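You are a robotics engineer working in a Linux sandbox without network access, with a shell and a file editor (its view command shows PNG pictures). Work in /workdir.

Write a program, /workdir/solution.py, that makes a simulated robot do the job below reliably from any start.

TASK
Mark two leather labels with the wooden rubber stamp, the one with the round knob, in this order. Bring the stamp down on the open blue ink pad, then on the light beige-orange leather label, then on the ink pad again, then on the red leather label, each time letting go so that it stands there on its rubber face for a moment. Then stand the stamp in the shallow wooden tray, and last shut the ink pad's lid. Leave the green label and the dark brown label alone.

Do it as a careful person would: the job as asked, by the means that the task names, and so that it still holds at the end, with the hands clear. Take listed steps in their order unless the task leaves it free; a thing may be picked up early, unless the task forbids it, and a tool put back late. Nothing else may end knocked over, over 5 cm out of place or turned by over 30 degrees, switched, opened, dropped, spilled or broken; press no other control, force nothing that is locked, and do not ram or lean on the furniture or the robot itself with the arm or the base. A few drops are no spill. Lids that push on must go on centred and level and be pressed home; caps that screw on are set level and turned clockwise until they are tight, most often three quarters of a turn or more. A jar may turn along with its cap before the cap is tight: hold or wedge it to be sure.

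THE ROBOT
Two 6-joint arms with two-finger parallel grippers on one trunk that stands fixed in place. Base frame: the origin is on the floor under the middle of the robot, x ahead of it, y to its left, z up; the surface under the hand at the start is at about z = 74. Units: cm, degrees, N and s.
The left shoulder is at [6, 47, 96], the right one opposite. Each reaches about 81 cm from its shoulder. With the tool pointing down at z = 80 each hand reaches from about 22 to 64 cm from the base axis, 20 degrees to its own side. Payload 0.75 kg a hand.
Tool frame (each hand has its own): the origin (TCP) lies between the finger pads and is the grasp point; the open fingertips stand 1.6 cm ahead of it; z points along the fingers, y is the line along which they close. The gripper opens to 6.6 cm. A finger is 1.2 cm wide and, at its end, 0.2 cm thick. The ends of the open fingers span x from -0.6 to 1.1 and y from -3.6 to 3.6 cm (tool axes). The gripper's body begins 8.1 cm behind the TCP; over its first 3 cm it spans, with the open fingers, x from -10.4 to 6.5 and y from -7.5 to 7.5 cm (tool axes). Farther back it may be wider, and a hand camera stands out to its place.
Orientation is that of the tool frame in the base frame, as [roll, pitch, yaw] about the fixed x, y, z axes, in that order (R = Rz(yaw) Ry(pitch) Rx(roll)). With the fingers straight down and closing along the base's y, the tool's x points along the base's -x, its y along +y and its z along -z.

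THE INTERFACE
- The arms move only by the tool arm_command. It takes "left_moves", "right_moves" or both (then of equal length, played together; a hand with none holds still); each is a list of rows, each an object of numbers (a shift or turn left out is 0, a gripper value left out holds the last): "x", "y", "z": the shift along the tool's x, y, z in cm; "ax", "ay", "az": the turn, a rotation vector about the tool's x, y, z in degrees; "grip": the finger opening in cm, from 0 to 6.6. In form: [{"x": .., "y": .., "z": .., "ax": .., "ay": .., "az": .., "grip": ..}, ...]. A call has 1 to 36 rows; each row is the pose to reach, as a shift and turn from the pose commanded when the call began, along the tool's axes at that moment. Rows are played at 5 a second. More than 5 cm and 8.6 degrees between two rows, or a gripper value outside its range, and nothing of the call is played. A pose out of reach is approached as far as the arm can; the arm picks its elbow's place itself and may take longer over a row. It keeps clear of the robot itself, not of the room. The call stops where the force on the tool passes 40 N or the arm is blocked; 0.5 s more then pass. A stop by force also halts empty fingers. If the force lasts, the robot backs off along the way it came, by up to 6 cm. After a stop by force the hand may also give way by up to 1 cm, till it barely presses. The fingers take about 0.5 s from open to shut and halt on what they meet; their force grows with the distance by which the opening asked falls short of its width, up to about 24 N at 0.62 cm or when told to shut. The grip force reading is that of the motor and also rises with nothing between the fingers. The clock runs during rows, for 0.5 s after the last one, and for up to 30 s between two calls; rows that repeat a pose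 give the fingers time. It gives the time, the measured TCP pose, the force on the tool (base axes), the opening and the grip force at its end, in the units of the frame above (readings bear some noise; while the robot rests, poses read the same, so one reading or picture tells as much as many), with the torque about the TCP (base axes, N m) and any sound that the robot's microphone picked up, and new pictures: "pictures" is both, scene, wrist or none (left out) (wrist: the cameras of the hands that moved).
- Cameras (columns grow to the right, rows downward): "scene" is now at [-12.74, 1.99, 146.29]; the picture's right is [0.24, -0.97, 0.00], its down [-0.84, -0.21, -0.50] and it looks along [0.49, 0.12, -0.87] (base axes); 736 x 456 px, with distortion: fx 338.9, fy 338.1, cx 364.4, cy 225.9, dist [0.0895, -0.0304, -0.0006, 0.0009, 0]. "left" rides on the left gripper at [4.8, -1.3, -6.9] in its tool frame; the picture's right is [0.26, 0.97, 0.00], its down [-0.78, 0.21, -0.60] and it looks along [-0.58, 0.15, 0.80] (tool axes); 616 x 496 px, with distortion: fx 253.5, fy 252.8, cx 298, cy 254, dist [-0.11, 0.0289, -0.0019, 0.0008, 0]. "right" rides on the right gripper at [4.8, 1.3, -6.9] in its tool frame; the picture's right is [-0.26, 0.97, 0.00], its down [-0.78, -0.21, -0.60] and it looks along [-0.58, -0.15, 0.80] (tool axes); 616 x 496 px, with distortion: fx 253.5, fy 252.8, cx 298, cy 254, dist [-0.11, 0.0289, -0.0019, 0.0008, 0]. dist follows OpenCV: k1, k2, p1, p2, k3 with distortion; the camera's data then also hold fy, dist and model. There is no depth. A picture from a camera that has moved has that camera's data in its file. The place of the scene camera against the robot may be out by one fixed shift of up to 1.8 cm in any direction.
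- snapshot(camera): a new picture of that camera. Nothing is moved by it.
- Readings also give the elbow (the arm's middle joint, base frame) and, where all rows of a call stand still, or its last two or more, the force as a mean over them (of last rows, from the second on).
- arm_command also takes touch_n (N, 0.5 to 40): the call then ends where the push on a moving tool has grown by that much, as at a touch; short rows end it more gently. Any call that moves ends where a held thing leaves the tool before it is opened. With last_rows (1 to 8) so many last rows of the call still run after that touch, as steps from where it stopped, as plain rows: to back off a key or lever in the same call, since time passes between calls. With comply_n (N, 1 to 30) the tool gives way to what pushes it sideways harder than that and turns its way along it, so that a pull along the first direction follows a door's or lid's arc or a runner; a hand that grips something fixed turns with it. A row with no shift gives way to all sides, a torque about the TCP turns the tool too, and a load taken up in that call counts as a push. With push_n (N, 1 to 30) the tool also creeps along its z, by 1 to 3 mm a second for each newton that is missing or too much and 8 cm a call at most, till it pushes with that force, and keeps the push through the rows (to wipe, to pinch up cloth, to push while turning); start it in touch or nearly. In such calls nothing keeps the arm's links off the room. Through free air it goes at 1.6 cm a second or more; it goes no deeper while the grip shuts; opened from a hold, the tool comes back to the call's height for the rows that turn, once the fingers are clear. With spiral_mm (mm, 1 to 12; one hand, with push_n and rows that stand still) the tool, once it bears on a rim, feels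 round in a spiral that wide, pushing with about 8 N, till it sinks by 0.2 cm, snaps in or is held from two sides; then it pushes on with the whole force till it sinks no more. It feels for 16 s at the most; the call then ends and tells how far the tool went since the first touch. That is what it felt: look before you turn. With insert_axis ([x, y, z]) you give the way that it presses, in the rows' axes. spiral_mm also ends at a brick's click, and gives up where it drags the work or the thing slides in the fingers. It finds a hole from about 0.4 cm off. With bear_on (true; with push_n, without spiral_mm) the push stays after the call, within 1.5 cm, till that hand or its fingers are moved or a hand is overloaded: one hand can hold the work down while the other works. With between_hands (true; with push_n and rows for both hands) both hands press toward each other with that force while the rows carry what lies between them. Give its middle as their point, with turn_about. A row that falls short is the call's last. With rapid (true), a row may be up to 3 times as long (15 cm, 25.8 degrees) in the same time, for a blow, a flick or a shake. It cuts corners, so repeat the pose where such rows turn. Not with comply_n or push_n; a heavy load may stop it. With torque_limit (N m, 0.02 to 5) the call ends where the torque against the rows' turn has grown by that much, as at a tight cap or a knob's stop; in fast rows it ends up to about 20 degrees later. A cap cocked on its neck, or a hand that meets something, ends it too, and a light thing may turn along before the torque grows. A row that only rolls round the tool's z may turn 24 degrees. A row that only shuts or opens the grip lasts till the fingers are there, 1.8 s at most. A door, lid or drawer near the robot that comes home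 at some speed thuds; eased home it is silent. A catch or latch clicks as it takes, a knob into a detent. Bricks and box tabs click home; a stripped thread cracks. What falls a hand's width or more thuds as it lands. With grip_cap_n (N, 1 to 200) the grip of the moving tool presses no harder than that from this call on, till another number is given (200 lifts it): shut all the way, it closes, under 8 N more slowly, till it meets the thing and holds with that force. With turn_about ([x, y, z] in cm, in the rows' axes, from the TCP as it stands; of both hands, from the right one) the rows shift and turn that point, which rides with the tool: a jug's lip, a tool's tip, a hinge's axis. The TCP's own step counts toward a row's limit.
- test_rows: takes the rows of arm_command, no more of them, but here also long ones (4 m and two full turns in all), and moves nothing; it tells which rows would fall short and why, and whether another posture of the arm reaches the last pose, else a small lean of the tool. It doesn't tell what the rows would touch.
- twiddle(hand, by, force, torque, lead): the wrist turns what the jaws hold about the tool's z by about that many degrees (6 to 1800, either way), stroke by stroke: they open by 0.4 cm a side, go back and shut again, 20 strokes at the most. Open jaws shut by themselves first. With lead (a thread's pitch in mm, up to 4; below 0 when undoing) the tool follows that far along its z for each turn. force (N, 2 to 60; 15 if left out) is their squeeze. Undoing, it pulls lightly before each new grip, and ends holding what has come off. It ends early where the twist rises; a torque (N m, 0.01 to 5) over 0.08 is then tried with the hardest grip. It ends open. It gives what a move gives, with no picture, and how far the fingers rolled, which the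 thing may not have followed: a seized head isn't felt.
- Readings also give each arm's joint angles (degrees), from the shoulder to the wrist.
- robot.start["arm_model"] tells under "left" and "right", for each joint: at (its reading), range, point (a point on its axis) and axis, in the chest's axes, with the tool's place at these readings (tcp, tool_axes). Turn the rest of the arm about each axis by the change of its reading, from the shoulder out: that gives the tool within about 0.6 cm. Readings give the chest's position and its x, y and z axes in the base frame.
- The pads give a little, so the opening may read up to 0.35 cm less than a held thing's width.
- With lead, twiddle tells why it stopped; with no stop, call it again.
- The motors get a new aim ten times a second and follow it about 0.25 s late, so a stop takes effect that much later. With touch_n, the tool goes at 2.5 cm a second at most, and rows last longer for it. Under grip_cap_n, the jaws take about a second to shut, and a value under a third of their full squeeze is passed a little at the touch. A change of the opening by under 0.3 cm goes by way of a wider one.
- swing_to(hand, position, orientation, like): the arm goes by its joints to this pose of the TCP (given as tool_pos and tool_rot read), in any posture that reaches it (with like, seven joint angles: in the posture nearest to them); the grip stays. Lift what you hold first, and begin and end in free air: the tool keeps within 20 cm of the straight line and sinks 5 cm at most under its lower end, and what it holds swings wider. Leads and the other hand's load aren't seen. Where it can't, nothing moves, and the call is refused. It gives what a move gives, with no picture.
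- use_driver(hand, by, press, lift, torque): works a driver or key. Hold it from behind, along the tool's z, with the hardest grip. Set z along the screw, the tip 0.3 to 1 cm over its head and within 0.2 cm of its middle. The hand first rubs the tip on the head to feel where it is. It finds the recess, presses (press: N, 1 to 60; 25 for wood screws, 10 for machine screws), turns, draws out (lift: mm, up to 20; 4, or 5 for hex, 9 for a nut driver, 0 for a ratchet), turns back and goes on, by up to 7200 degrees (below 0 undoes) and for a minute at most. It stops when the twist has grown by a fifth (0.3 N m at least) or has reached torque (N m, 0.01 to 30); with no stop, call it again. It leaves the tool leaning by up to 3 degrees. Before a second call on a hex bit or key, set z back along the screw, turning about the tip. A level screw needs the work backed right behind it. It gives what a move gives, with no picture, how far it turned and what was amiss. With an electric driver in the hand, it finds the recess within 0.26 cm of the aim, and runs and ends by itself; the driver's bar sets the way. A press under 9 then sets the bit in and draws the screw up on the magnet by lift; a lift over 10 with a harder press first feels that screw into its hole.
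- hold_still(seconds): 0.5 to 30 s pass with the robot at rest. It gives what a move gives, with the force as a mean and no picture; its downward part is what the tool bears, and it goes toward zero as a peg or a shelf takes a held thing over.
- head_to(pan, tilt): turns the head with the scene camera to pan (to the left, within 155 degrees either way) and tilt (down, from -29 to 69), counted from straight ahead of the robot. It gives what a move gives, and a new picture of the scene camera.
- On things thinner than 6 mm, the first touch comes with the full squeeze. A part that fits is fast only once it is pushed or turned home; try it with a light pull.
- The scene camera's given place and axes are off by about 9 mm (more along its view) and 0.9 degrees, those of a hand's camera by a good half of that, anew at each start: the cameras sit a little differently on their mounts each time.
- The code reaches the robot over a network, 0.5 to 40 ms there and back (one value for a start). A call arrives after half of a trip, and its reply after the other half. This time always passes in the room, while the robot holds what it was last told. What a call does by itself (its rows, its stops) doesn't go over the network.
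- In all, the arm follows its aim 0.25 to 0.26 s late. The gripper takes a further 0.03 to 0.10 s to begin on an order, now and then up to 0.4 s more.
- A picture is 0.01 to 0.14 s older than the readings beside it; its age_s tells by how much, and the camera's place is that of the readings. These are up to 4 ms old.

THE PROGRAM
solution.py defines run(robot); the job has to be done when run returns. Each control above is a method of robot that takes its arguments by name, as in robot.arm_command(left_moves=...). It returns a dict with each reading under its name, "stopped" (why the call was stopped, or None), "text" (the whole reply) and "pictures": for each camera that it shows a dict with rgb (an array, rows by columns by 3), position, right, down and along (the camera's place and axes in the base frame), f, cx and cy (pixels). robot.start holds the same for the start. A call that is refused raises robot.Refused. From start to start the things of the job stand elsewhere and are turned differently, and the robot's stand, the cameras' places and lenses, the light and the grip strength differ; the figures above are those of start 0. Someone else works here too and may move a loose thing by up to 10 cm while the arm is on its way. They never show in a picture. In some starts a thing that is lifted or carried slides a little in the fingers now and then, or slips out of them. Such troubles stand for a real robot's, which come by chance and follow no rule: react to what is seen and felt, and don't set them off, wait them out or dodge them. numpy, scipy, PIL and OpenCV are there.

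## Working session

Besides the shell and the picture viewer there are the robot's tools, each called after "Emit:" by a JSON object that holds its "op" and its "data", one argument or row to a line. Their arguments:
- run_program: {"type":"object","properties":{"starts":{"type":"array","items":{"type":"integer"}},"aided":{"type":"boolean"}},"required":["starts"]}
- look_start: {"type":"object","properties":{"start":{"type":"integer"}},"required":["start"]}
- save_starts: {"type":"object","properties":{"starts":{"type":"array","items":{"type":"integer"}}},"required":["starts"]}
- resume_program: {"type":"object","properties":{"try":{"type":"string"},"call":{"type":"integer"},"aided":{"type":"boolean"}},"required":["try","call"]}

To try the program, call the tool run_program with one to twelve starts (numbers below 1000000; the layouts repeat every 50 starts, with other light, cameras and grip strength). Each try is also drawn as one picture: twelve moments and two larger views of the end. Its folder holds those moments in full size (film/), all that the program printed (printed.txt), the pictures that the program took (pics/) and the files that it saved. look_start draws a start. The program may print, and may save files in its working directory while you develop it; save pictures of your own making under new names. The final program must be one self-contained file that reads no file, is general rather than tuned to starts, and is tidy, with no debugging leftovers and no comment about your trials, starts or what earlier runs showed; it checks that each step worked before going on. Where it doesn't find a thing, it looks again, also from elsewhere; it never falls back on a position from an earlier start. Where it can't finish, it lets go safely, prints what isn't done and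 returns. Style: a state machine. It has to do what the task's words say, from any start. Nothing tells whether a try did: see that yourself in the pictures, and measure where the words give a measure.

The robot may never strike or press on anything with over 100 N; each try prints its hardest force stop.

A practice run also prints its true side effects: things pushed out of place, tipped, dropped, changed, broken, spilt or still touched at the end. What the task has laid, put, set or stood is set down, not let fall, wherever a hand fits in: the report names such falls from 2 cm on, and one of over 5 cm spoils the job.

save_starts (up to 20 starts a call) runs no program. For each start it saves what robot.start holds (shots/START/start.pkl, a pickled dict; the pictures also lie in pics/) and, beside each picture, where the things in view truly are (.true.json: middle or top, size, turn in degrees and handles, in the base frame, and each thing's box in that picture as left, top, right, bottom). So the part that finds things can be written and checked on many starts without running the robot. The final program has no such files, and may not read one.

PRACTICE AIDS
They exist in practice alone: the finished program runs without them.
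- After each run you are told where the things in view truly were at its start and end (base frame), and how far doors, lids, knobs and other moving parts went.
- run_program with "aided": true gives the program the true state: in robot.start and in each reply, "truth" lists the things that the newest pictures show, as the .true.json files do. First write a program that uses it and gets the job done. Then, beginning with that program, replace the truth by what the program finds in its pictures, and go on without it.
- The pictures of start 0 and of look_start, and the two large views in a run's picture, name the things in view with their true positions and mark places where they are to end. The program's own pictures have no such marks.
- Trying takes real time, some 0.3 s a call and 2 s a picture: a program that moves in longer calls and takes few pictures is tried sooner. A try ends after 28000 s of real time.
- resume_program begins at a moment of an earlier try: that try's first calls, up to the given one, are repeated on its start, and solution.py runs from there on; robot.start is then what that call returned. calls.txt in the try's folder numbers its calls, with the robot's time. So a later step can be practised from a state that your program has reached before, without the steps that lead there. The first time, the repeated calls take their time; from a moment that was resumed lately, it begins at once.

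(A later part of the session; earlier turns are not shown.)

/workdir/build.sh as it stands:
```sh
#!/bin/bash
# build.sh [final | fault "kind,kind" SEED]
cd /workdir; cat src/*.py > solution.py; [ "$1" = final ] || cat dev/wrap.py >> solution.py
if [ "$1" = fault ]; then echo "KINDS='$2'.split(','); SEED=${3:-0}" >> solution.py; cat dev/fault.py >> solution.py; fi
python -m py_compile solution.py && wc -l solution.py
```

Emit:
{"op": "resume_program", "data": {
  "try": "022_start200",
  "call": 175,
  "aided": true
}}

```text
start 200: the program ran to its end; ended at 222 s after 9 calls; force stops 0; side effects: none; picture: runs/023_start200/film.png
truly, at the start (base frame, cm): rubber stamp middle [42.2, -3.4, 77.9], turned -69.0 degrees; ink pad middle [48.2, 6.6, 74.6], turned 4.0 degrees; leather label middle [53.4, 26.3, 74.2], turned -131.0 degrees; leather label middle [49.0, -14.0, 74.2], turned -112.0 degrees; label tray top [38.7, 26.0, 74.5], turned 106.0 degrees; ink pad lid middle [47.8, 12.3, 78.7], turned to 115.0 degrees (shut 0.0, open 115.0); label tray middle [38.7, 26.0, 74.7], turned 106.0 degrees; leather label middle [36.0, 6.2, 74.2], turned -90.0 degrees; row counter clear key middle [60.6, 23.5, 76.0], slid to -0.0 (shut 0.0, open 0.2); row counter plus key middle [60.6, 26.5, 76.0], slid to -0.0 (shut 0.0, open 0.2); leather label middle [52.0, 36.2, 74.2], turned -90.0 degrees; row counter middle [62.5, 25.2, 74.9], turned -90.0 degrees; mobile phone middle [64.5, 12.7, 74.4], turned -73.0 degrees; care card middle [61.5, -1.8, 74.0], turned -103.0 degrees; pale yarn ball middle [64.0, 42.8, 78.0], turned -90.0 degrees; granny square middle [65.0, -23.0, 74.3], its own corners [[57.1, -20.0, 74.3], [62.0, -30.9, 74.3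], [72.9, -26.0, 74.3], [68.0, -15.1, 74.3]], 100% lying open
truly, at the end (base frame, cm): rubber stamp middle [39.6, 26.2, 78.4], turned 126.0 degrees; ink pad middle [47.3, -0.9, 74.6], turned -2.0 degrees; leather label middle [53.4, 26.4, 74.2], turned -131.0 degrees; leather label middle [49.0, -14.0, 74.2], turned -112.0 degrees; label tray top [38.7, 26.0, 74.5], turned 106.0 degrees; ink pad lid middle [47.2, -1.1, 75.5], turned to -0.0 degrees (shut 0.0, open 115.0); leather label middle [36.0, 6.2, 74.2], turned -90.0 degrees; care card middle [61.5, -1.8, 74.0], turned -103.0 degrees; mobile phone middle [64.5, 12.7, 74.4], turned -73.0 degrees; row counter clear key middle [60.6, 23.5, 76.0], slid to -0.0 (shut 0.0, open 0.2); label tray middle [38.7, 26.0, 74.7], turned 106.0 degrees; row counter plus key middle [60.6, 26.5, 76.0], slid to -0.0 (shut 0.0, open 0.2); row counter middle [62.5, 25.2, 74.9], turned -90.0 degrees; leather label middle [52.0, 36.2, 74.2], turned -90.0 degrees; granny square middle [65.0, -23.0, 74.3], its own corners [[57.1, -20.0, 74.3], [62.0, -30.9, 74.3], [72.9, -26.0, 74.3], [68.0, -15.1, 74.3]], 100% lying open; crochet hook middle [79.5, 25.2, 82.4], turned 136.0 degrees
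truly, parts that move: ink pad lid turns from 0 (shut) to 115 (open) degrees: 115 at the start, -0 to 115 on the way, -0 at the end; row counter clear key slides from 0 (shut) to 2 (open) mm: -0 at the start, -0 to -0 on the way, -0 at the end; row counter plus key slides from 0 (shut) to 2 (open) mm: -0 at the start, -0 to -0 on the way, -0 at the end
before [{'name': 'ink pad', 'centre': [48.2, 6.6, 74.6], 'size': [11.0, 7.2, 1.3], 'yaw': 4.0, 'tilt': 0, 'foot_top_z': [74.0, 75.3]}, {'name': 'ink pad lid', 'centre': [47.8, 12.3, 78.7], 'handles': [[47.7, 14.0, 82.3]], 'moves': 'turns', 'axis': [-1.0, -0.07, 0.0], 'pivot': [48.0, 10.3, 75.2], 'now': 115.0, 'shut_open': [0.0, 115.0]}] None
['heard: thud']
176 [{'name': 'ink pad', 'centre': [48.2, 6.6, 74.6], 'size': [11.0, 7.2, 1.3], 'yaw': 4.0, 'tilt': 0, 'foot_top_z': [74.0, 75.3]}, {'name': 'ink pad lid', 'centre': [48.2, 6.4, 75.5], 'handles': [[48.5, 2.4, 75.6]], 'moves': 'turns', 'axis': [-1.0, -0.07, 0.0], 'pivot': [48.0, 10.3, 75.2], 'now': -0.0, 'shut_open': [0.0, 115.0]}] None
[]
177 [{'name': 'ink pad', 'centre': [47.3, -0.9, 74.6], 'size': [11.0, 7.2, 1.3], 'yaw': -2.0, 'tilt': 0, 'foot_top_z': [74.0, 75.3]}, {'name': 'ink pad lid', 'centre': [47.2, -1.1, 75.5], 'handles': [[47.1, -5.1, 75.6]], 'moves': 'turns', 'axis': [-1.0, 0.03, 0.0], 'pivot': [47.4, 2.8, 75.2], 'now': -0.0, 'shut_open': [0.0, 115.0]}] None
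[]
178 [{'name': 'ink pad', 'centre': [47.3, -0.9, 74.6], 'size': [11.0, 7.2, 1.3], 'yaw': -2.0, 'tilt': 0, 'foot_top_z': [74.0, 75.3]}, {'name': 'ink pad lid', 'centre': [47.2, -1.1, 75.5], 'handles': [[47.1, -5.1, 75.6]], 'moves': 'turns', 'axis': [-1.0, 0.03, 0.0], 'pivot': [47.4, 2.8, 75.2], 'now': -0.0, 'shut_open': [0.0, 115.0]}] None
[]
179 [{'name': 'ink pad', 'centre': [47.3, -0.9, 74.6], 'size': [11.0, 7.2, 1.3], 'yaw': -2.0, 'tilt': 0, 'foot_top_z': [74.0, 75.3]}, {'name': 'ink pad lid', 'centre': [47.2, -1.1, 75.5], 'handles': [[47.1, -5.1, 75.6]], 'moves': 'turns', 'axis': [-1.0, 0.03, 0.0], 'pivot': [47.4, 2.8, 75.2], 'now': -0.0, 'shut_open': [0.0, 115.0]}] None
```

```bash
cd /workdir && ./build.sh && df -h . | tail -1
```

```text
1690 solution.py
/dev/vda        252G  6.6G   75G   9% /
```

Emit:
{"op": "run_program", "data": {
  "starts": [5257,5261,5262,5263,5264,5265,5266,5267,5268,5269,5271,5272]
}}

```text
start 5257: the program ran to its end; ended at 188 s after 162 calls; force stops 0; side effects: none; picture: runs/024_start5257/film.png
truly, at the start (base frame, cm): rubber stamp middle [44.8, -9.8, 77.9], turned 170.0 degrees; ink pad middle [38.2, 14.9, 74.6], turned -99.0 degrees; leather label middle [43.0, 25.9, 74.2], turned -90.0 degrees; leather label middle [33.9, -5.8, 74.2], turned -157.0 degrees; label tray top [32.9, 28.6, 74.5], turned 8.0 degrees; ink pad lid middle [43.8, 14.0, 78.7], turned to 115.0 degrees (shut 0.0, open 115.0); label tray middle [32.9, 28.6, 74.7], turned 8.0 degrees; row counter plus key middle [50.6, 30.2, 76.0], slid to -0.0 (shut 0.0, open 0.2); row counter clear key middle [50.6, 27.2, 76.0], slid to -0.0 (shut 0.0, open 0.2); leather label middle [42.0, 39.9, 74.2], turned -90.0 degrees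; row counter middle [52.5, 28.9, 74.9], turned -90.0 degrees; pale yarn ball middle [54.0, 42.8, 78.0], turned -90.0 degrees; mobile phone middle [54.5, 16.4, 74.4], turned -73.0 degrees; pale yarn ball middle [63.4, 40.0, 78.0], turned -90.0 degrees; leather label middle [26.0, 9.9, 74.2], turned -90.0 degrees; mottled yarn ball middle [56.4, 51.6, 78.3], turned -90.0 degrees
truly, at the end (base frame, cm): rubber stamp middle [33.0, 28.6, 78.4], turned -156.0 degrees; ink pad middle [38.2, 14.9, 74.6], turned -98.0 degrees; leather label middle [43.0, 25.9, 74.2], turned -90.0 degrees; leather label middle [33.9, -5.8, 74.2], turned -157.0 degrees; label tray top [32.9, 28.6, 74.5], turned 8.0 degrees; ink pad lid middle [38.0, 14.9, 75.5], turned to -0.0 degrees (shut 0.0, open 115.0); leather label middle [42.0, 39.9, 74.2], turned -90.0 degrees; pale yarn ball middle [54.0, 42.8, 78.0], turned -90.0 degrees; label tray middle [32.9, 28.6, 74.7], turned 8.0 degrees; stitch chart middle [33.5, 63.2, 74.0], its own corners [[25.5, 70.5, 74.0], [25.6, 55.9, 74.0], [41.4, 56.0, 74.0], [41.3, 70.6, 74.0]], 100% lying open; mottled yarn ball middle [56.4, 51.6, 78.3], turned -90.0 degrees; bead bowl middle [53.0, -39.0, 76.6], turned -90.0 degrees; yarn scale tare button middle [48.8, -61.4, 75.9], slid to -0.0 (shut 0.0, open 0.2); row counter plus key middle [50.6, 30.2, 76.0], slid to -0.0 (shut 0.0, open 0.2); row counter clear key middle [50.6, 27.2, 76.0], slid to -0.0 (shut 0.0, open 0.2); row counter middle [52.5, 28.9, 74.9], turned -90.0 degrees
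truly, parts that move: ink pad lid turns from 0 (shut) to 115 (open) degrees: 115 at the start, -0 to 115 on the way, -0 at the end; row counter plus key slides from 0 (shut) to 2 (open) mm: -0 at the start, -0 to -0 on the way, -0 at the end; row counter clear key slides from 0 (shut) to 2 (open) mm: -0 at the start, -0 to -0 on the way, -0 at the end; yarn scale tare button slides from 0 (shut) to 2 (open) mm: -0 at the start, -0 to -0 on the way, -0 at the end
The stamp stood on the pad.
The stamp stood on the beige label.
The stamp stood on the pad.
The stamp stood on the red label.
The stamp stood in the tray.
The ink pad's lid is shut.
The job is done.
looks 46 calls 162 real 282

start 5261: the program ran to its end; ended at 232 s after 181 calls; force stops 0; side effects: none; picture: runs/024_start5261/film.png
truly, at the start (base frame, cm): rubber stamp middle [26.4, -9.0, 77.9], turned 110.0 degrees; ink pad middle [32.5, 5.0, 74.6], turned -159.0 degrees; leather label middle [40.9, 30.0, 74.2], turned 71.0 degrees; leather label middle [38.8, -12.2, 74.2], turned -88.0 degrees; label tray top [27.8, 23.6, 74.5], turned 0.0 degrees; ink pad lid middle [34.6, -0.3, 78.7], turned to 115.0 degrees (shut 0.0, open 115.0); row counter plus key middle [47.9, 28.3, 76.0], slid to -0.0 (shut 0.0, open 0.2); row counter clear key middle [47.9, 25.3, 76.0], slid to -0.0 (shut 0.0, open 0.2); row counter middle [49.8, 27.0, 74.9], turned -90.0 degrees; leather label middle [39.3, 38.0, 74.2], turned -90.0 degrees; label tray middle [27.8, 23.6, 74.7], turned 0.0 degrees; crochet hook middle [66.8, 27.0, 82.4], turned 136.0 degrees; mobile phone middle [51.8, 14.5, 74.4], turned -73.0 degrees; crochet hook middle [67.3, 30.5, 82.5], turned 9.0 degrees; pale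 yarn ball middle [54.0, 47.8, 78.0], turned -90.0 degrees; care card middle [48.8, 0.0, 74.0], turned -103.0 degrees
truly, at the end (base frame, cm): rubber stamp middle [27.8, 23.5, 78.4], turned 5.0 degrees; ink pad middle [32.5, 5.0, 74.6], turned -159.0 degrees; leather label middle [40.9, 30.0, 74.2], turned 71.0 degrees; leather label middle [38.8, -12.2, 74.2], turned -88.0 degrees; label tray top [27.8, 23.5, 74.5], turned 0.0 degrees; ink pad lid middle [32.4, 5.2, 75.5], turned to -0.0 degrees (shut 0.0, open 115.0); leather label middle [39.3, 38.0, 74.2], turned -90.0 degrees; pale yarn ball middle [54.0, 47.8, 78.0], turned -90.0 degrees; yarn scale tare button middle [48.8, -56.4, 75.9], slid to -0.0 (shut 0.0, open 0.2); row counter plus key middle [47.9, 28.3, 76.0], slid to -0.0 (shut 0.0, open 0.2); mottled yarn ball middle [56.4, 56.6, 78.3], turned -90.0 degrees; bead bowl middle [53.0, -34.0, 76.6], turned -90.0 degrees; label tray middle [27.8, 23.5, 74.7], turned 0.0 degrees; stitch chart middle [33.5, 68.2, 74.0], its own corners [[25.5, 75.5, 74.0], [25.6, 60.9, 74.0], [41.4, 61.0, 74.0], [41.3, 75.6, 74.0]], 100% lying open; row counter middle [49.8, 27.0, 74.9], turned -90.0 degrees; yarn scale middle [58.0, -52.0, 74.9], turned -97.0 degrees
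truly, parts that move: ink pad lid turns from 0 (shut) to 115 (open) degrees: 115 at the start, -0 to 115 on the way, -0 at the end; row counter plus key slides from 0 (shut) to 2 (open) mm: -0 at the start, -0 to -0 on the way, -0 at the end; row counter clear key slides from 0 (shut) to 2 (open) mm: -0 at the start, -0 to -0 on the way, -0 at the end; yarn scale tare button slides from 0 (shut) to 2 (open) mm: -0 at the start, -0 to -0 on the way, -0 at the end
The stamp stood on the pad.
The stamp stood on the beige label.
The stamp stood on the pad.
The stamp stood on the red label.
The stamp stood in the tray.
The ink pad's lid is shut.
The job is done.
looks 47 calls 181 real 325

start 5262: the program ran to its end; ended at 223 s after 180 calls; force stops 0; side effects: none; picture: runs/024_start5262/film.png
truly, at the start (base frame, cm): rubber stamp middle [29.5, -7.3, 77.9], turned -167.0 degrees; ink pad middle [35.4, 11.6, 74.6], turned 115.0 degrees; leather label middle [44.9, 33.6, 74.2], turned -80.0 degrees; leather label middle [54.3, -5.5, 74.2], turned 27.0 degrees; label tray top [32.5, 31.2, 74.5], turned -67.0 degrees; ink pad lid middle [30.3, 9.1, 78.7], turned to 115.0 degrees (shut 0.0, open 115.0); row counter clear key middle [50.6, 30.4, 76.0], slid to -0.0 (shut 0.0, open 0.2); row counter plus key middle [50.6, 33.4, 76.0], slid to -0.0 (shut 0.0, open 0.2); row counter middle [52.5, 32.1, 74.9], turned -90.0 degrees; label tray middle [32.5, 31.2, 74.7], turned -67.0 degrees; leather label middle [42.0, 43.1, 74.2], turned -90.0 degrees; pale yarn ball middle [54.0, 47.8, 78.0], turned -90.0 degrees; crochet hook middle [69.5, 32.1, 82.4], turned 136.0 degrees; mobile phone middle [54.5, 19.6, 74.4], turned -73.0 degrees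; crochet hook middle [70.0, 35.6, 82.5], turned 6.0 degrees; leather label middle [26.0, 13.1, 74.2], turned -90.0 degrees
truly, at the end (base frame, cm): rubber stamp middle [33.3, 31.4, 78.4], turned -51.0 degrees; ink pad middle [35.4, 11.6, 74.6], turned 115.0 degrees; leather label middle [44.9, 33.6, 74.2], turned -79.0 degrees; leather label middle [54.3, -5.5, 74.2], turned 27.0 degrees; label tray top [32.6, 31.1, 74.5], turned -67.0 degrees; ink pad lid middle [35.6, 11.7, 75.5], turned to -0.0 degrees (shut 0.0, open 115.0); leather label middle [42.0, 43.1, 74.2], turned -90.0 degrees; label tray middle [32.6, 31.1, 74.7], turned -67.0 degrees; pale yarn ball middle [54.0, 47.8, 78.0], turned -90.0 degrees; yarn scale tare button middle [48.8, -56.4, 75.9], slid to -0.0 (shut 0.0, open 0.2); row counter plus key middle [50.6, 33.4, 76.0], slid to -0.0 (shut 0.0, open 0.2); bead bowl middle [53.0, -34.0, 76.6], turned -90.0 degrees; row counter clear key middle [50.6, 30.4, 76.0], slid to -0.0 (shut 0.0, open 0.2); mottled yarn ball middle [56.4, 56.6, 78.3], turned -90.0 degrees; stitch chart middle [33.5, 68.2, 74.0], its own corners [[25.5, 75.5, 74.0], [25.6, 60.9, 74.0], [41.4, 61.0, 74.0], [41.3, 75.6, 74.0]], 100% lying open; row counter middle [52.5, 32.1, 74.9], turned -90.0 degrees
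truly, parts that move: ink pad lid turns from 0 (shut) to 115 (open) degrees: 115 at the start, -0 to 115 on the way, -0 at the end; row counter clear key slides from 0 (shut) to 2 (open) mm: -0 at the start, -0 to -0 on the way, -0 at the end; row counter plus key slides from 0 (shut) to 2 (open) mm: -0 at the start, -0 to -0 on the way, -0 at the end; yarn scale tare button slides from 0 (shut) to 2 (open) mm: -0 at the start, -0 to -0 on the way, -0 at the end; winder zero key slides from 0 (shut) to 2 (open) mm: -0 at the start, -0 to -0 on the way, -0 at the end
The stamp stood on the pad.
The stamp stood on the beige label.
The stamp stood on the pad.
The stamp stood on the red label.
The stamp stood in the tray.
The ink pad's lid is shut.
The job is done.
looks 50 calls 180 real 343

start 5263: the program ran to its end; ended at 216 s after 169 calls; force stops 0; side effects: none; picture: runs/024_start5263/film.png
truly, at the start (base frame, cm): rubber stamp middle [28.4, -5.9, 77.9], turned 19.0 degrees; ink pad middle [36.0, 6.3, 74.6], turned -5.0 degrees; leather label middle [45.3, 25.3, 74.2], turned 117.0 degrees; leather label middle [43.7, -9.2, 74.2], turned 113.0 degrees; label tray top [33.8, 23.5, 74.5], turned 2.0 degrees; ink pad lid middle [36.5, 12.0, 78.7], turned to 115.0 degrees (shut 0.0, open 115.0); leather label middle [26.6, 3.0, 74.2], turned -90.0 degrees; leather label middle [42.6, 33.0, 74.2], turned -90.0 degrees; label tray middle [33.8, 23.5, 74.7], turned 2.0 degrees; row counter plus key middle [51.2, 23.3, 76.0], slid to -0.0 (shut 0.0, open 0.2); row counter middle [53.1, 22.0, 74.9], turned -90.0 degrees; care card middle [52.1, -5.0, 74.0], turned -103.0 degrees; pale yarn ball middle [59.0, 42.8, 78.0], turned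 -90.0 degrees; mobile phone middle [55.1, 9.5, 74.4], turned -73.0 degrees; crochet hook middle [70.6, 25.5, 82.5], turned 9.0 degrees; mottled yarn ball middle [61.3, 51.6, 78.3], turned -90.0 degrees
truly, at the end (base frame, cm): rubber stamp middle [33.9, 23.5, 78.4], turned -37.0 degrees; ink pad middle [36.0, 6.3, 74.6], turned -5.0 degrees; leather label middle [45.2, 25.4, 74.2], turned 117.0 degrees; leather label middle [43.7, -9.2, 74.2], turned 113.0 degrees; label tray top [33.8, 23.5, 74.5], turned 2.0 degrees; ink pad lid middle [36.0, 6.1, 75.5], turned to -0.0 degrees (shut 0.0, open 115.0); leather label middle [42.6, 33.0, 74.2], turned -90.0 degrees; stitch chart middle [38.4, 63.2, 74.0], its own corners [[30.5, 70.5, 74.0], [30.6, 55.9, 74.0], [46.4, 56.0, 74.0], [46.3, 70.6, 74.0]], 100% lying open; label tray middle [33.8, 23.5, 74.7], turned 2.0 degrees; pale yarn ball middle [59.0, 42.8, 78.0], turned -90.0 degrees; bead bowl middle [58.0, -39.0, 76.6], turned -90.0 degrees; yarn scale tare button middle [53.8, -61.4, 75.9], slid to -0.0 (shut 0.0, open 0.2); mottled yarn ball middle [61.3, 51.6, 78.3], turned -90.0 degrees; crochet hook middle [39.5, 72.7, 75.4], turned -8.0 degrees; row counter plus key middle [51.2, 23.3, 76.0], slid to -0.0 (shut 0.0, open 0.2); yarn ball middle [39.5, 77.0, 78.8], turned -90.0 degrees
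truly, parts that move: ink pad lid turns from 0 (shut) to 115 (open) degrees: 115 at the start, -0 to 115 on the way, -0 at the end; row counter plus key slides from 0 (shut) to 2 (open) mm: -0 at the start, -0 to -0 on the way, -0 at the end; row counter clear key slides from 0 (shut) to 2 (open) mm: -0 at the start, -0 to -0 on the way, -0 at the end; yarn scale tare button slides from 0 (shut) to 2 (open) mm: -0 at the start, -0 to -0 on the way, -0 at the end
The stamp stood on the pad.
The stamp stood on the beige label.
The stamp stood on the pad.
The stamp stood on the red label.
The stamp stood in the tray.
The ink pad's lid is shut.
The job is done.
looks 45 calls 169 real 317

start 5264: the program ran to its end; ended at 239 s after 194 calls; force stops 0; side effects: none; picture: runs/024_start5264/film.png
truly, at the start (base frame, cm): rubber stamp middle [43.7, -4.1, 77.9], turned 4.0 degrees; ink pad middle [41.4, 9.4, 74.6], turned -180.0 degrees; leather label middle [46.2, 27.8, 74.2], turned -138.0 degrees; leather label middle [53.9, -4.8, 74.2], turned -168.0 degrees; label tray top [29.7, 32.3, 74.5], turned 139.0 degrees; ink pad lid middle [41.4, 3.7, 78.7], turned to 115.0 degrees (shut 0.0, open 115.0); leather label middle [31.0, 14.3, 74.2], turned -90.0 degrees; label tray middle [29.7, 32.3, 74.7], turned 139.0 degrees; care card middle [56.5, 6.3, 74.0], turned -103.0 degrees; granny square middle [60.0, -18.0, 74.3], its own corners [[52.1, -15.0, 74.3], [57.0, -25.9, 74.3], [67.9, -21.0, 74.3], [63.0, -10.1, 74.3]], 100% lying open; row counter clear key middle [55.6, 31.6, 76.0], slid to -0.0 (shut 0.0, open 0.2); row counter plus key middle [55.6, 34.6, 76.0], slid to -0.0 (shut 0.0, open 0.2); leather label middle [47.0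, 44.3, 74.2], turned -90.0 degrees; row counter middle [57.5, 33.3, 74.9], turned -90.0 degrees; bead bowl middle [58.0, -34.0, 76.6], turned -90.0 degrees; mobile phone middle [59.5, 20.8, 74.4], turned -73.0 degrees
truly, at the end (base frame, cm): rubber stamp middle [29.6, 32.3, 78.4], turned 138.0 degrees; ink pad middle [41.4, 9.4, 74.6], turned -179.0 degrees; leather label middle [46.2, 27.8, 74.2], turned -138.0 degrees; leather label middle [53.9, -4.8, 74.2], turned -168.0 degrees; label tray top [29.7, 32.3, 74.5], turned 139.0 degrees; ink pad lid middle [41.4, 9.6, 75.5], turned to -0.0 degrees (shut 0.0, open 115.0); label tray middle [29.7, 32.3, 74.7], turned 139.0 degrees; leather label middle [47.0, 44.3, 74.2], turned -90.0 degrees; yarn scale tare button middle [53.8, -56.4, 75.9], slid to -0.0 (shut 0.0, open 0.2); pale yarn ball middle [59.0, 47.8, 78.0], turned -90.0 degrees; stitch chart middle [38.4, 68.2, 74.0], its own corners [[30.5, 75.5, 74.0], [30.6, 60.9, 74.0], [46.4, 61.0, 74.0], [46.3, 75.6, 74.0]], 100% lying open; row counter plus key middle [55.6, 34.6, 76.0], slid to -0.0 (shut 0.0, open 0.2); row counter clear key middle [55.6, 31.6, 76.0], slid to -0.0 (shut 0.0, open 0.2); bead bowl middle [58.0, -34.0, 76.6], turned -90.0 degrees; row counter middle [57.5, 33.3, 74.9], turned -90.0 degrees; mottled yarn ball middle [61.3, 56.6, 78.3], turned -90.0 degrees
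truly, parts that move: ink pad lid turns from 0 (shut) to 115 (open) degrees: 115 at the start, -0 to 115 on the way, -0 at the end; row counter clear key slides from 0 (shut) to 2 (open) mm: -0 at the start, -0 to -0 on the way, -0 at the end; row counter plus key slides from 0 (shut) to 2 (open) mm: -0 at the start, -0 to -0 on the way, -0 at the end; yarn scale tare button slides from 0 (shut) to 2 (open) mm: -0 at the start, -0 to -0 on the way, -0 at the end
The stamp stood on the pad.
The stamp stood on the beige label.
The stamp stood on the pad.
The stamp stood on the red label.
The stamp stood in the tray.
The ink pad's lid is shut.
The job is done.
looks 52 calls 194 real 349

start 5265: the program ran to its end; ended at 215 s after 169 calls; force stops 0; side effects: none; picture: runs/024_start5265/film.png
truly, at the start (base frame, cm): rubber stamp middle [34.5, -21.4, 77.9], turned -103.0 degrees; ink pad middle [39.5, 5.3, 74.6], turned -8.0 degrees; leather label middle [48.3, 23.3, 74.2], turned -161.0 degrees; leather label middle [42.3, -21.2, 74.2], turned -75.0 degrees; label tray top [33.0, 19.8, 74.5], turned 112.0 degrees; ink pad lid middle [40.3, 10.9, 78.7], turned to 115.0 degrees (shut 0.0, open 115.0); label tray middle [33.0, 19.8, 74.7], turned 112.0 degrees; leather label middle [31.0, 5.0, 74.2], turned -90.0 degrees; row counter clear key middle [55.6, 22.3, 76.0], slid to -0.0 (shut 0.0, open 0.2); row counter plus key middle [55.6, 25.3, 76.0], slid to -0.0 (shut 0.0, open 0.2); leather label middle [47.0, 35.0, 74.2], turned -90.0 degrees; row counter middle [57.5, 24.0, 74.9], turned -90.0 degrees; mobile phone middle [59.5, 11.5, 74.4], turned -73.0 degrees; pale yarn ball middle [59.0, 37.8, 78.0], turned -90.0 degrees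; care card middle [56.5, -3.0, 74.0], turned -103.0 degrees; pale yarn ball middle [68.4, 35.0, 78.0], turned -90.0 degrees
truly, at the end (base frame, cm): rubber stamp middle [32.3, 19.6, 78.4], turned -62.0 degrees; ink pad middle [39.5, 5.3, 74.6], turned -8.0 degrees; leather label middle [48.3, 23.3, 74.2], turned -161.0 degrees; leather label middle [42.3, -21.2, 74.2], turned -75.0 degrees; label tray top [33.0, 19.8, 74.5], turned 112.0 degrees; ink pad lid middle [39.5, 5.1, 75.5], turned to -0.0 degrees (shut 0.0, open 115.0); stitch chart middle [38.4, 58.2, 74.0], its own corners [[30.5, 65.5, 74.0], [30.6, 50.9, 74.0], [46.4, 51.0, 74.0], [46.3, 65.6, 74.0]], 100% lying open; leather label middle [47.0, 35.0, 74.2], turned -90.0 degrees; crochet hook middle [39.5, 67.7, 75.4], turned -8.0 degrees; yarn ball middle [39.5, 72.0, 78.8], turned -90.0 degrees; bead bowl middle [58.0, -44.0, 76.6], turned -90.0 degrees; pale yarn ball middle [59.0, 37.8, 78.0], turned -90.0 degrees; mottled yarn ball middle [61.3, 46.6, 78.3], turned -90.0 degrees; stoneware plate middle [39.7, 72.1, 75.3], turned -90.0 degrees; label tray middle [33.0, 19.8, 74.7], turned 112.0 degrees; yarn scale tare button middle [53.8, -66.4, 75.9], slid to -0.0 (shut 0.0, open 0.2)
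truly, parts that move: ink pad lid turns from 0 (shut) to 115 (open) degrees: 115 at the start, -0 to 115 on the way, -0 at the end; row counter clear key slides from 0 (shut) to 2 (open) mm: -0 at the start, -0 to -0 on the way, -0 at the end; row counter plus key slides from 0 (shut) to 2 (open) mm: -0 at the start, -0 to -0 on the way, -0 at the end; yarn scale tare button slides from 0 (shut) to 2 (open) mm: -0 at the start, -0 to -0 on the way, -0 at the end
The stamp stood on the pad.
The stamp stood on the beige label.
The stamp stood on the pad.
The stamp stood on the red label.
The stamp stood in the tray.
The ink pad's lid is shut.
The job is done.
looks 46 calls 169 real 311

start 5266: the program ran to its end; ended at 258 s after 200 calls; force stops 0; side effects: none; picture: runs/024_start5266/film.png
truly, at the start (base frame, cm): rubber stamp middle [40.9, 3.9, 77.9], turned -56.0 degrees; ink pad middle [37.8, 16.2, 74.6], turned -174.0 degrees; leather label middle [38.0, 23.0, 74.2], turned 136.0 degrees; leather label middle [43.1, -18.4, 74.2], turned -146.0 degrees; label tray top [30.3, 34.8, 74.5], turned 172.0 degrees; ink pad lid middle [38.4, 10.5, 78.7], turned to 115.0 degrees (shut 0.0, open 115.0); yarn scale tare button middle [53.8, -56.4, 75.9], slid to -0.0 (shut 0.0, open 0.2); row counter plus key middle [49.5, 28.3, 76.0], slid to -0.0 (shut 0.0, open 0.2); row counter clear key middle [49.5, 25.3, 76.0], slid to -0.0 (shut 0.0, open 0.2); label tray middle [30.3, 34.8, 74.7], turned 172.0 degrees; leather label middle [40.9, 38.0, 74.2], turned -90.0 degrees; yarn scale middle [63.0, -52.0, 74.9], turned -97.0 degrees; row counter middle [51.4, 27.0, 74.9], turned -90.0 degrees; mobile phone middle [53.4, 14.5,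 74.4], turned -73.0 degrees; leather label middle [24.9, 8.0, 74.2], turned -90.0 degrees; bead bowl middle [58.0, -34.0, 76.6], turned -90.0 degrees
truly, at the end (base frame, cm): rubber stamp middle [30.2, 34.9, 78.4], turned -98.0 degrees; ink pad middle [37.8, 16.2, 74.6], turned -174.0 degrees; leather label middle [38.0, 23.0, 74.2], turned 136.0 degrees; leather label middle [43.3, -18.3, 74.2], turned -146.0 degrees; label tray top [30.3, 34.8, 74.5], turned 172.0 degrees; ink pad lid middle [37.8, 16.4, 75.5], turned to -0.0 degrees (shut 0.0, open 115.0); label tray middle [30.3, 34.8, 74.7], turned 172.0 degrees; leather label middle [40.9, 38.0, 74.2], turned -90.0 degrees; row counter plus key middle [49.5, 28.3, 76.0], slid to -0.0 (shut 0.0, open 0.2); pale yarn ball middle [59.0, 47.8, 78.0], turned -90.0 degrees; yarn scale tare button middle [53.8, -56.4, 75.9], slid to -0.0 (shut 0.0, open 0.2); stitch chart middle [38.4, 68.2, 74.0], its own corners [[30.5, 75.5, 74.0], [30.6, 60.9, 74.0], [46.4, 61.0, 74.0], [46.3, 75.6, 74.0]], 100% lying open; row counter clear key middle [49.5, 25.3, 76.0], slid to -0.0 (shut 0.0, open 0.2); row counter middle [51.4, 27.0, 74.9], turned -90.0 degrees; bead bowl middle [58.0, -34.0, 76.6], turned -90.0 degrees; mottled yarn ball middle [61.3, 56.6, 78.3], turned -90.0 degrees
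truly, parts that move: ink pad lid turns from 0 (shut) to 115 (open) degrees: 115 at the start, -0 to 115 on the way, -0 at the end; yarn scale tare button slides from 0 (shut) to 2 (open) mm: -0 at the start, -0 to -0 on the way, -0 at the end; row counter plus key slides from 0 (shut) to 2 (open) mm: -0 at the start, -0 to -0 on the way, -0 at the end; row counter clear key slides from 0 (shut) to 2 (open) mm: -0 at the start, -0 to -0 on the way, -0 at the end
The stamp stood on the pad.
The stamp stood on the beige label.
The stamp stood on the pad.
The stamp stood on the red label.
The stamp stood in the tray.
The ink pad's lid is shut.
The job is done.
looks 56 calls 200 real 370

start 5267: the program ran to its end; ended at 267 s after 223 calls; force stops 0; side effects: none; picture: runs/024_start5267/film.png
truly, at the start (base frame, cm): rubber stamp middle [32.7, -22.9, 77.9], turned 107.0 degrees; ink pad middle [37.9, 1.3, 74.6], turned 94.0 degrees; leather label middle [55.5, 29.2, 74.2], turned 140.0 degrees; leather label middle [48.2, -14.1, 74.2], turned 175.0 degrees; label tray top [37.7, 19.0, 74.5], turned -98.0 degrees; ink pad lid middle [32.2, 0.9, 78.7], turned to 115.0 degrees (shut 0.0, open 115.0); label tray middle [37.7, 19.0, 74.7], turned -98.0 degrees; row counter clear key middle [54.9, 20.3, 76.0], slid to -0.0 (shut 0.0, open 0.2); row counter plus key middle [54.9, 23.3, 76.0], slid to -0.0 (shut 0.0, open 0.2); leather label middle [30.3, 3.0, 74.2], turned -90.0 degrees; leather label middle [46.3, 33.0, 74.2], turned -90.0 degrees; care card middle [55.8, -5.0, 74.0], turned -103.0 degrees; granny square middle [65.0, -23.0, 74.3], its own corners [[57.1, -20.0, 74.3], [62.0, -30.9, 74.3], [72.9, -26.1, 74.3],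 [68.0, -15.1, 74.3]], 100% lying open; row counter middle [56.8, 22.0, 74.9], turned -90.0 degrees; bead bowl middle [63.0, -39.0, 76.6], turned -90.0 degrees; mobile phone middle [58.8, 9.5, 74.4], turned -73.0 degrees
truly, at the end (base frame, cm): rubber stamp middle [37.7, 19.0, 78.4], turned 27.0 degrees; ink pad middle [37.9, 1.3, 74.6], turned 94.0 degrees; leather label middle [55.5, 29.2, 74.2], turned 140.0 degrees; leather label middle [48.4, -14.2, 74.2], turned 174.0 degrees; label tray top [37.7, 19.0, 74.5], turned -98.0 degrees; ink pad lid middle [38.1, 1.3, 75.5], turned to -0.0 degrees (shut 0.0, open 115.0); leather label middle [46.3, 33.0, 74.2], turned -90.0 degrees; stitch chart middle [43.5, 63.2, 74.0], its own corners [[35.5, 70.5, 74.0], [35.6, 55.9, 74.0], [51.4, 56.0, 74.0], [51.3, 70.6, 74.0]], 100% lying open; label tray middle [37.7, 19.0, 74.7], turned -98.0 degrees; crochet hook middle [44.5, 72.7, 75.4], turned -8.0 degrees; bead bowl middle [63.0, -39.0, 76.6], turned -90.0 degrees; pale yarn ball middle [64.0, 42.8, 78.0], turned -90.0 degrees; yarn scale tare button middle [58.8, -61.4, 75.9], slid to -0.0 (shut 0.0, open 0.2); yarn ball middle [44.5, 76.9, 78.8], turned -90.0 degrees; row counter plus key middle [54.9, 23.3, 76.0], slid to -0.0 (shut 0.0, open 0.2); mottled yarn ball middle [66.4, 51.6, 78.3], turned -90.0 degrees
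truly, parts that move: ink pad lid turns from 0 (shut) to 115 (open) degrees: 115 at the start, -0 to 115 on the way, -0 at the end; row counter clear key slides from 0 (shut) to 2 (open) mm: -0 at the start, -0 to -0 on the way, -0 at the end; row counter plus key slides from 0 (shut) to 2 (open) mm: -0 at the start, -0 to -0 on the way, -0 at the end; yarn scale tare button slides from 0 (shut) to 2 (open) mm: -0 at the start, -0 to -0 on the way, -0 at the end
The stamp stood on the pad.
The stamp stood on the beige label.
The stamp stood on the pad.
The stamp stood on the red label.
SET_DOWN: the stamp stopped above its seat
SET_DOWN: the stamp stopped above its seat
The stamp stood in the tray.
The ink pad's lid is shut.
The job is done.
looks 61 calls 223 real 400

start 5268: the program ran to its end; ended at 248 s after 195 calls; force stops 0; side effects: none; picture: runs/024_start5268/film.png
truly, at the start (base frame, cm): rubber stamp middle [44.9, -9.5, 77.9], turned 56.0 degrees; ink pad middle [38.7, 6.8, 74.6], turned 124.0 degrees; leather label middle [43.3, 26.7, 74.2], turned 110.0 degrees; leather label middle [36.6, -22.0, 74.2], turned -21.0 degrees; label tray top [34.8, 25.2, 74.5], turned -94.0 degrees; ink pad lid middle [34.0, 3.6, 78.7], turned to 115.0 degrees (shut 0.0, open 115.0); care card middle [54.5, -5.0, 74.0], turned -103.0 degrees; leather label middle [29.0, 3.0, 74.2], turned -90.0 degrees; leather label middle [45.0, 33.0, 74.2], turned -90.0 degrees; label tray middle [34.8, 25.2, 74.7], turned -94.0 degrees; row counter plus key middle [53.6, 23.3, 76.0], slid to -0.0 (shut 0.0, open 0.2); row counter clear key middle [53.6, 20.3, 76.0], slid to -0.0 (shut 0.0, open 0.2); row counter middle [55.5, 22.0, 74.9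], turned -90.0 degrees; mobile phone middle [57.5, 9.5, 74.4], turned -73.0 degrees; granny square middle [65.0, -23.0, 74.3], its own corners [[57.1, -20.0, 74.3], [62.0, -30.9, 74.3], [72.9, -26.1, 74.3], [68.0, -15.1, 74.3]], 100% lying open; pale yarn ball middle [64.0, 42.8, 78.0], turned -90.0 degrees
truly, at the end (base frame, cm): rubber stamp middle [34.1, 25.1, 78.4], turned -82.0 degrees; ink pad middle [38.7, 6.8, 74.6], turned 125.0 degrees; leather label middle [43.3, 26.7, 74.2], turned 110.0 degrees; leather label middle [36.6, -22.0, 74.2], turned -21.0 degrees; label tray top [34.8, 25.2, 74.5], turned -94.0 degrees; ink pad lid middle [38.9, 6.9, 75.5], turned to -0.0 degrees (shut 0.0, open 115.0); leather label middle [45.0, 33.0, 74.2], turned -90.0 degrees; label tray middle [34.8, 25.2, 74.7], turned -94.0 degrees; stitch chart middle [43.5, 63.2, 74.0], its own corners [[35.5, 70.5, 74.0], [35.6, 55.9, 74.0], [51.4, 56.0, 74.0], [51.3, 70.6, 74.0]], 100% lying open; pale yarn ball middle [64.0, 42.8, 78.0], turned -90.0 degrees; crochet hook middle [44.5, 72.7, 75.4], turned -8.0 degrees; row counter plus key middle [53.6, 23.3, 76.0], slid to -0.0 (shut 0.0, open 0.2); yarn scale tare button middle [58.8, -61.4, 75.9], slid to -0.0 (shut 0.0, open 0.2); bead bowl middle [63.0, -39.0, 76.6], turned -90.0 degrees; yarn ball middle [44.5, 76.9, 78.8], turned -90.0 degrees; mottled yarn ball middle [66.4, 51.6, 78.3], turned -90.0 degrees
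truly, parts that move: ink pad lid turns from 0 (shut) to 115 (open) degrees: 115 at the start, -0 to 115 on the way, -0 at the end; row counter plus key slides from 0 (shut) to 2 (open) mm: -0 at the start, -0 to -0 on the way, -0 at the end; row counter clear key slides from 0 (shut) to 2 (open) mm: -0 at the start, -0 to -0 on the way, -0 at the end; yarn scale tare button slides from 0 (shut) to 2 (open) mm: -0 at the start, -0 to -0 on the way, -0 at the end
The stamp stood on the pad.
The stamp stood on the beige label.
The stamp stood on the pad.
The stamp stood on the red label.
The stamp stood in the tray.
The ink pad's lid is shut.
The job is done.
looks 51 calls 195 real 352

start 5269: the program ran to its end; ended at 224 s after 176 calls; force stops 0; side effects: none; picture: runs/024_start5269/film.png
truly, at the start (base frame, cm): rubber stamp middle [27.4, -0.2, 77.9], turned -43.0 degrees; ink pad middle [41.9, 5.1, 74.6], turned -100.0 degrees; leather label middle [48.1, 25.5, 74.2], turned 123.0 degrees; leather label middle [39.3, -12.6, 74.2], turned -63.0 degrees; label tray top [30.6, 21.6, 74.5], turned -109.0 degrees; ink pad lid middle [47.5, 4.1, 78.7], turned to 115.0 degrees (shut 0.0, open 115.0); leather label middle [31.0, 6.2, 74.2], turned -90.0 degrees; leather label middle [47.0, 36.2, 74.2], turned -90.0 degrees; row counter plus key middle [55.6, 26.5, 76.0], slid to -0.0 (shut 0.0, open 0.2); row counter clear key middle [55.6, 23.5, 76.0], slid to -0.0 (shut 0.0, open 0.2); label tray middle [30.6, 21.6, 74.7], turned -109.0 degrees; row counter middle [57.5, 25.2, 74.9], turned -90.0 degrees; pale yarn ball middle [59.0, 42.8, 78.0], turned -90.0 degrees; care card middle [56.5, -1.8, 74.0], turned -103.0 degrees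; mobile phone middle [59.5, 12.7, 74.4], turned -73.0 degrees; pale yarn ball middle [68.4, 40.0, 78.0], turned -90.0 degrees
truly, at the end (base frame, cm): rubber stamp middle [31.0, 21.2, 78.4], turned -59.0 degrees; ink pad middle [41.9, 5.1, 74.6], turned -100.0 degrees; leather label middle [48.1, 25.5, 74.2], turned 123.0 degrees; leather label middle [39.3, -12.6, 74.2], turned -63.0 degrees; label tray top [30.6, 21.6, 74.5], turned -109.0 degrees; ink pad lid middle [41.7, 5.1, 75.5], turned to -0.0 degrees (shut 0.0, open 115.0); leather label middle [47.0, 36.2, 74.2], turned -90.0 degrees; stitch chart middle [38.5, 63.2, 74.0], its own corners [[30.5, 70.5, 74.0], [30.6, 55.9, 74.0], [46.4, 56.0, 74.0], [46.3, 70.6, 74.0]], 100% lying open; pale yarn ball middle [59.0, 42.8, 78.0], turned -90.0 degrees; bead bowl middle [58.0, -39.0, 76.6], turned -90.0 degrees; label tray middle [30.6, 21.6, 74.7], turned -109.0 degrees; yarn scale tare button middle [53.8, -61.4, 75.9], slid to -0.0 (shut 0.0, open 0.2); mottled yarn ball middle [61.4, 51.6, 78.3], turned -90.0 degrees; crochet hook middle [39.5, 72.7, 75.4], turned -8.0 degrees; yarn ball middle [39.5, 77.0, 78.8], turned -90.0 degrees; row counter plus key middle [55.6, 26.5, 76.0], slid to -0.0 (shut 0.0, open 0.2)
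truly, parts that move: ink pad lid turns from 0 (shut) to 115 (open) degrees: 115 at the start, -0 to 115 on the way, -0 at the end; row counter plus key slides from 0 (shut) to 2 (open) mm: -0 at the start, -0 to -0 on the way, -0 at the end; row counter clear key slides from 0 (shut) to 2 (open) mm: -0 at the start, -0 to -0 on the way, -0 at the end; yarn scale tare button slides from 0 (shut) to 2 (open) mm: -0 at the start, -0 to -0 on the way, -0 at the end
The stamp stood on the pad.
The stamp stood on the beige label.
The stamp stood on the pad.
The stamp stood on the red label.
The stamp stood in the tray.
The ink pad's lid is shut.
The job is done.
looks 47 calls 176 real 328

start 5271: the program ran to its end; ended at 228 s after 182 calls; force stops 0; side effects: none; picture: runs/024_start5271/film.png
truly, at the start (base frame, cm): rubber stamp middle [30.7, -5.0, 77.9], turned -121.0 degrees; ink pad middle [34.4, 9.6, 74.6], turned -3.0 degrees; leather label middle [40.4, 29.2, 74.2], turned -65.0 degrees; leather label middle [48.7, -10.3, 74.2], turned 9.0 degrees; label tray top [28.5, 26.3, 74.5], turned -30.0 degrees; ink pad lid middle [34.7, 15.3, 78.7], turned to 115.0 degrees (shut 0.0, open 115.0); leather label middle [42.0, 37.3, 74.2], turned -90.0 degrees; row counter plus key middle [50.6, 27.6, 76.0], slid to -0.0 (shut 0.0, open 0.2); label tray middle [28.5, 26.3, 74.7], turned -30.0 degrees; row counter clear key middle [50.6, 24.6, 76.0], slid to -0.0 (shut 0.0, open 0.2); pale yarn ball middle [54.0, 42.8, 78.0], turned -90.0 degrees; row counter middle [52.5, 26.3, 74.9], turned -90.0 degrees; leather label middle [26.0, 7.3, 74.2], turned -90.0 degrees; mottled yarn ball middle [56.3, 51.6, 78.3], turned -90.0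 degrees; pale yarn ball middle [63.4, 40.0, 78.0], turned -90.0 degrees; mobile phone middle [54.5, 13.8, 74.4], turned -73.0 degrees
truly, at the end (base frame, cm): rubber stamp middle [28.6, 26.3, 78.4], turned 154.0 degrees; ink pad middle [34.4, 9.6, 74.6], turned -3.0 degrees; leather label middle [40.4, 29.2, 74.2], turned -65.0 degrees; leather label middle [49.0, -10.1, 74.2], turned 9.0 degrees; label tray top [28.5, 26.3, 74.5], turned -30.0 degrees; ink pad lid middle [34.4, 9.4, 75.5], turned to -0.0 degrees (shut 0.0, open 115.0); leather label middle [42.0, 37.3, 74.2], turned -90.0 degrees; pale yarn ball middle [54.0, 42.8, 78.0], turned -90.0 degrees; stitch chart middle [33.4, 63.2, 74.0], its own corners [[25.5, 70.5, 74.0], [25.6, 55.9, 74.0], [41.4, 56.0, 74.0], [41.3, 70.6, 74.0]], 100% lying open; mottled yarn ball middle [56.3, 51.6, 78.3], turned -90.0 degrees; bead bowl middle [53.0, -39.0, 76.6], turned -90.0 degrees; label tray middle [28.5, 26.3, 74.7], turned -30.0 degrees; yarn scale tare button middle [48.8, -61.4, 75.9], slid to -0.0 (shut 0.0, open 0.2); row counter plus key middle [50.6, 27.6, 76.0], slid to -0.0 (shut 0.0, open 0.2); crochet hook middle [34.5, 72.7, 75.4], turned -8.0 degrees; row counter clear key middle [50.6, 24.6, 76.0], slid to -0.0 (shut 0.0, open 0.2)
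truly, parts that move: ink pad lid turns from 0 (shut) to 115 (open) degrees: 115 at the start, -0 to 115 on the way, -0 at the end; row counter plus key slides from 0 (shut) to 2 (open) mm: -0 at the start, -0 to -0 on the way, -0 at the end; row counter clear key slides from 0 (shut) to 2 (open) mm: -0 at the start, -0 to -0 on the way, -0 at the end; yarn scale tare button slides from 0 (shut) to 2 (open) mm: -0 at the start, -0 to -0 on the way, -0 at the end; winder zero key slides from 0 (shut) to 2 (open) mm: -0 at the start, -0 to -0 on the way, -0 at the end
The stamp stood on the pad.
The stamp stood on the beige label.
The stamp stood on the pad.
The stamp stood on the red label.
The stamp stood in the tray.
The ink pad's lid is shut.
The job is done.
looks 47 calls 182 real 329

start 5272: the program ran to its end; ended at 195 s after 176 calls; force stops 0; side effects: none; picture: runs/024_start5272/film.png
truly, at the start (base frame, cm): rubber stamp middle [36.8, -5.7, 77.9], turned 60.0 degrees; ink pad middle [35.4, 19.1, 74.6], turned -15.0 degrees; leather label middle [48.6, 28.4, 74.2], turned 149.0 degrees; leather label middle [39.3, 3.8, 74.2], turned 106.0 degrees; label tray top [31.5, 31.5, 74.5], turned -171.0 degrees; ink pad lid middle [36.9, 24.6, 78.7], turned to 115.0 degrees (shut 0.0, open 115.0); label tray middle [31.5, 31.5, 74.7], turned -171.0 degrees; leather label middle [47.0, 41.2, 74.2], turned -90.0 degrees; row counter plus key middle [55.6, 31.5, 76.0], slid to -0.0 (shut 0.0, open 0.2); row counter clear key middle [55.6, 28.5, 76.0], slid to -0.0 (shut 0.0, open 0.2); pale yarn ball middle [59.0, 47.8, 78.0], turned -90.0 degrees; row counter middle [57.5, 30.2, 74.9], turned -90.0 degrees; leather label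 middle [31.0, 11.2, 74.2], turned -90.0 degrees; mottled yarn ball middle [61.3, 56.6, 78.3], turned -90.0 degrees; mobile phone middle [59.5, 17.7, 74.4], turned -73.0 degrees; pale yarn ball middle [68.4, 45.0, 78.0], turned -90.0 degrees
truly, at the end (base frame, cm): rubber stamp middle [31.0, 31.8, 78.4], turned 169.0 degrees; ink pad middle [35.4, 19.1, 74.6], turned -15.0 degrees; leather label middle [48.6, 28.4, 74.2], turned 149.0 degrees; leather label middle [39.3, 3.8, 74.2], turned 106.0 degrees; label tray top [31.5, 31.5, 74.5], turned -171.0 degrees; ink pad lid middle [35.4, 18.9, 75.5], turned to -0.0 degrees (shut 0.0, open 115.0); label tray middle [31.5, 31.5, 74.7], turned -171.0 degrees; leather label middle [47.0, 41.2, 74.2], turned -90.0 degrees; yarn scale tare button middle [53.8, -56.4, 75.9], slid to -0.0 (shut 0.0, open 0.2); pale yarn ball middle [59.0, 47.8, 78.0], turned -90.0 degrees; stitch chart middle [38.4, 68.2, 74.0], its own corners [[30.5, 75.5, 74.0], [30.6, 60.9, 74.0], [46.4, 61.0, 74.0], [46.3, 75.6, 74.0]], 100% lying open; row counter plus key middle [55.6, 31.5, 76.0], slid to -0.0 (shut 0.0, open 0.2); bead bowl middle [58.0, -34.0, 76.6], turned -90.0 degrees; row counter clear key middle [55.6, 28.5, 76.0], slid to -0.0 (shut 0.0, open 0.2); mottled yarn ball middle [61.3, 56.6, 78.3], turned -90.0 degrees; row counter middle [57.5, 30.2, 74.9], turned -90.0 degrees
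truly, parts that move: ink pad lid turns from 0 (shut) to 115 (open) degrees: 115 at the start, -0 to 115 on the way, -0 at the end; row counter plus key slides from 0 (shut) to 2 (open) mm: -0 at the start, -0 to -0 on the way, -0 at the end; row counter clear key slides from 0 (shut) to 2 (open) mm: -0 at the start, -0 to -0 on the way, -0 at the end; yarn scale tare button slides from 0 (shut) to 2 (open) mm: -0 at the start, -0 to -0 on the way, -0 at the end
The stamp stood on the pad.
The stamp stood on the beige label.
The stamp stood on the pad.
The stamp stood on the red label.
The stamp stood in the tray.
The ink pad's lid is shut.
The job is done.
looks 48 calls 176 real 299
```

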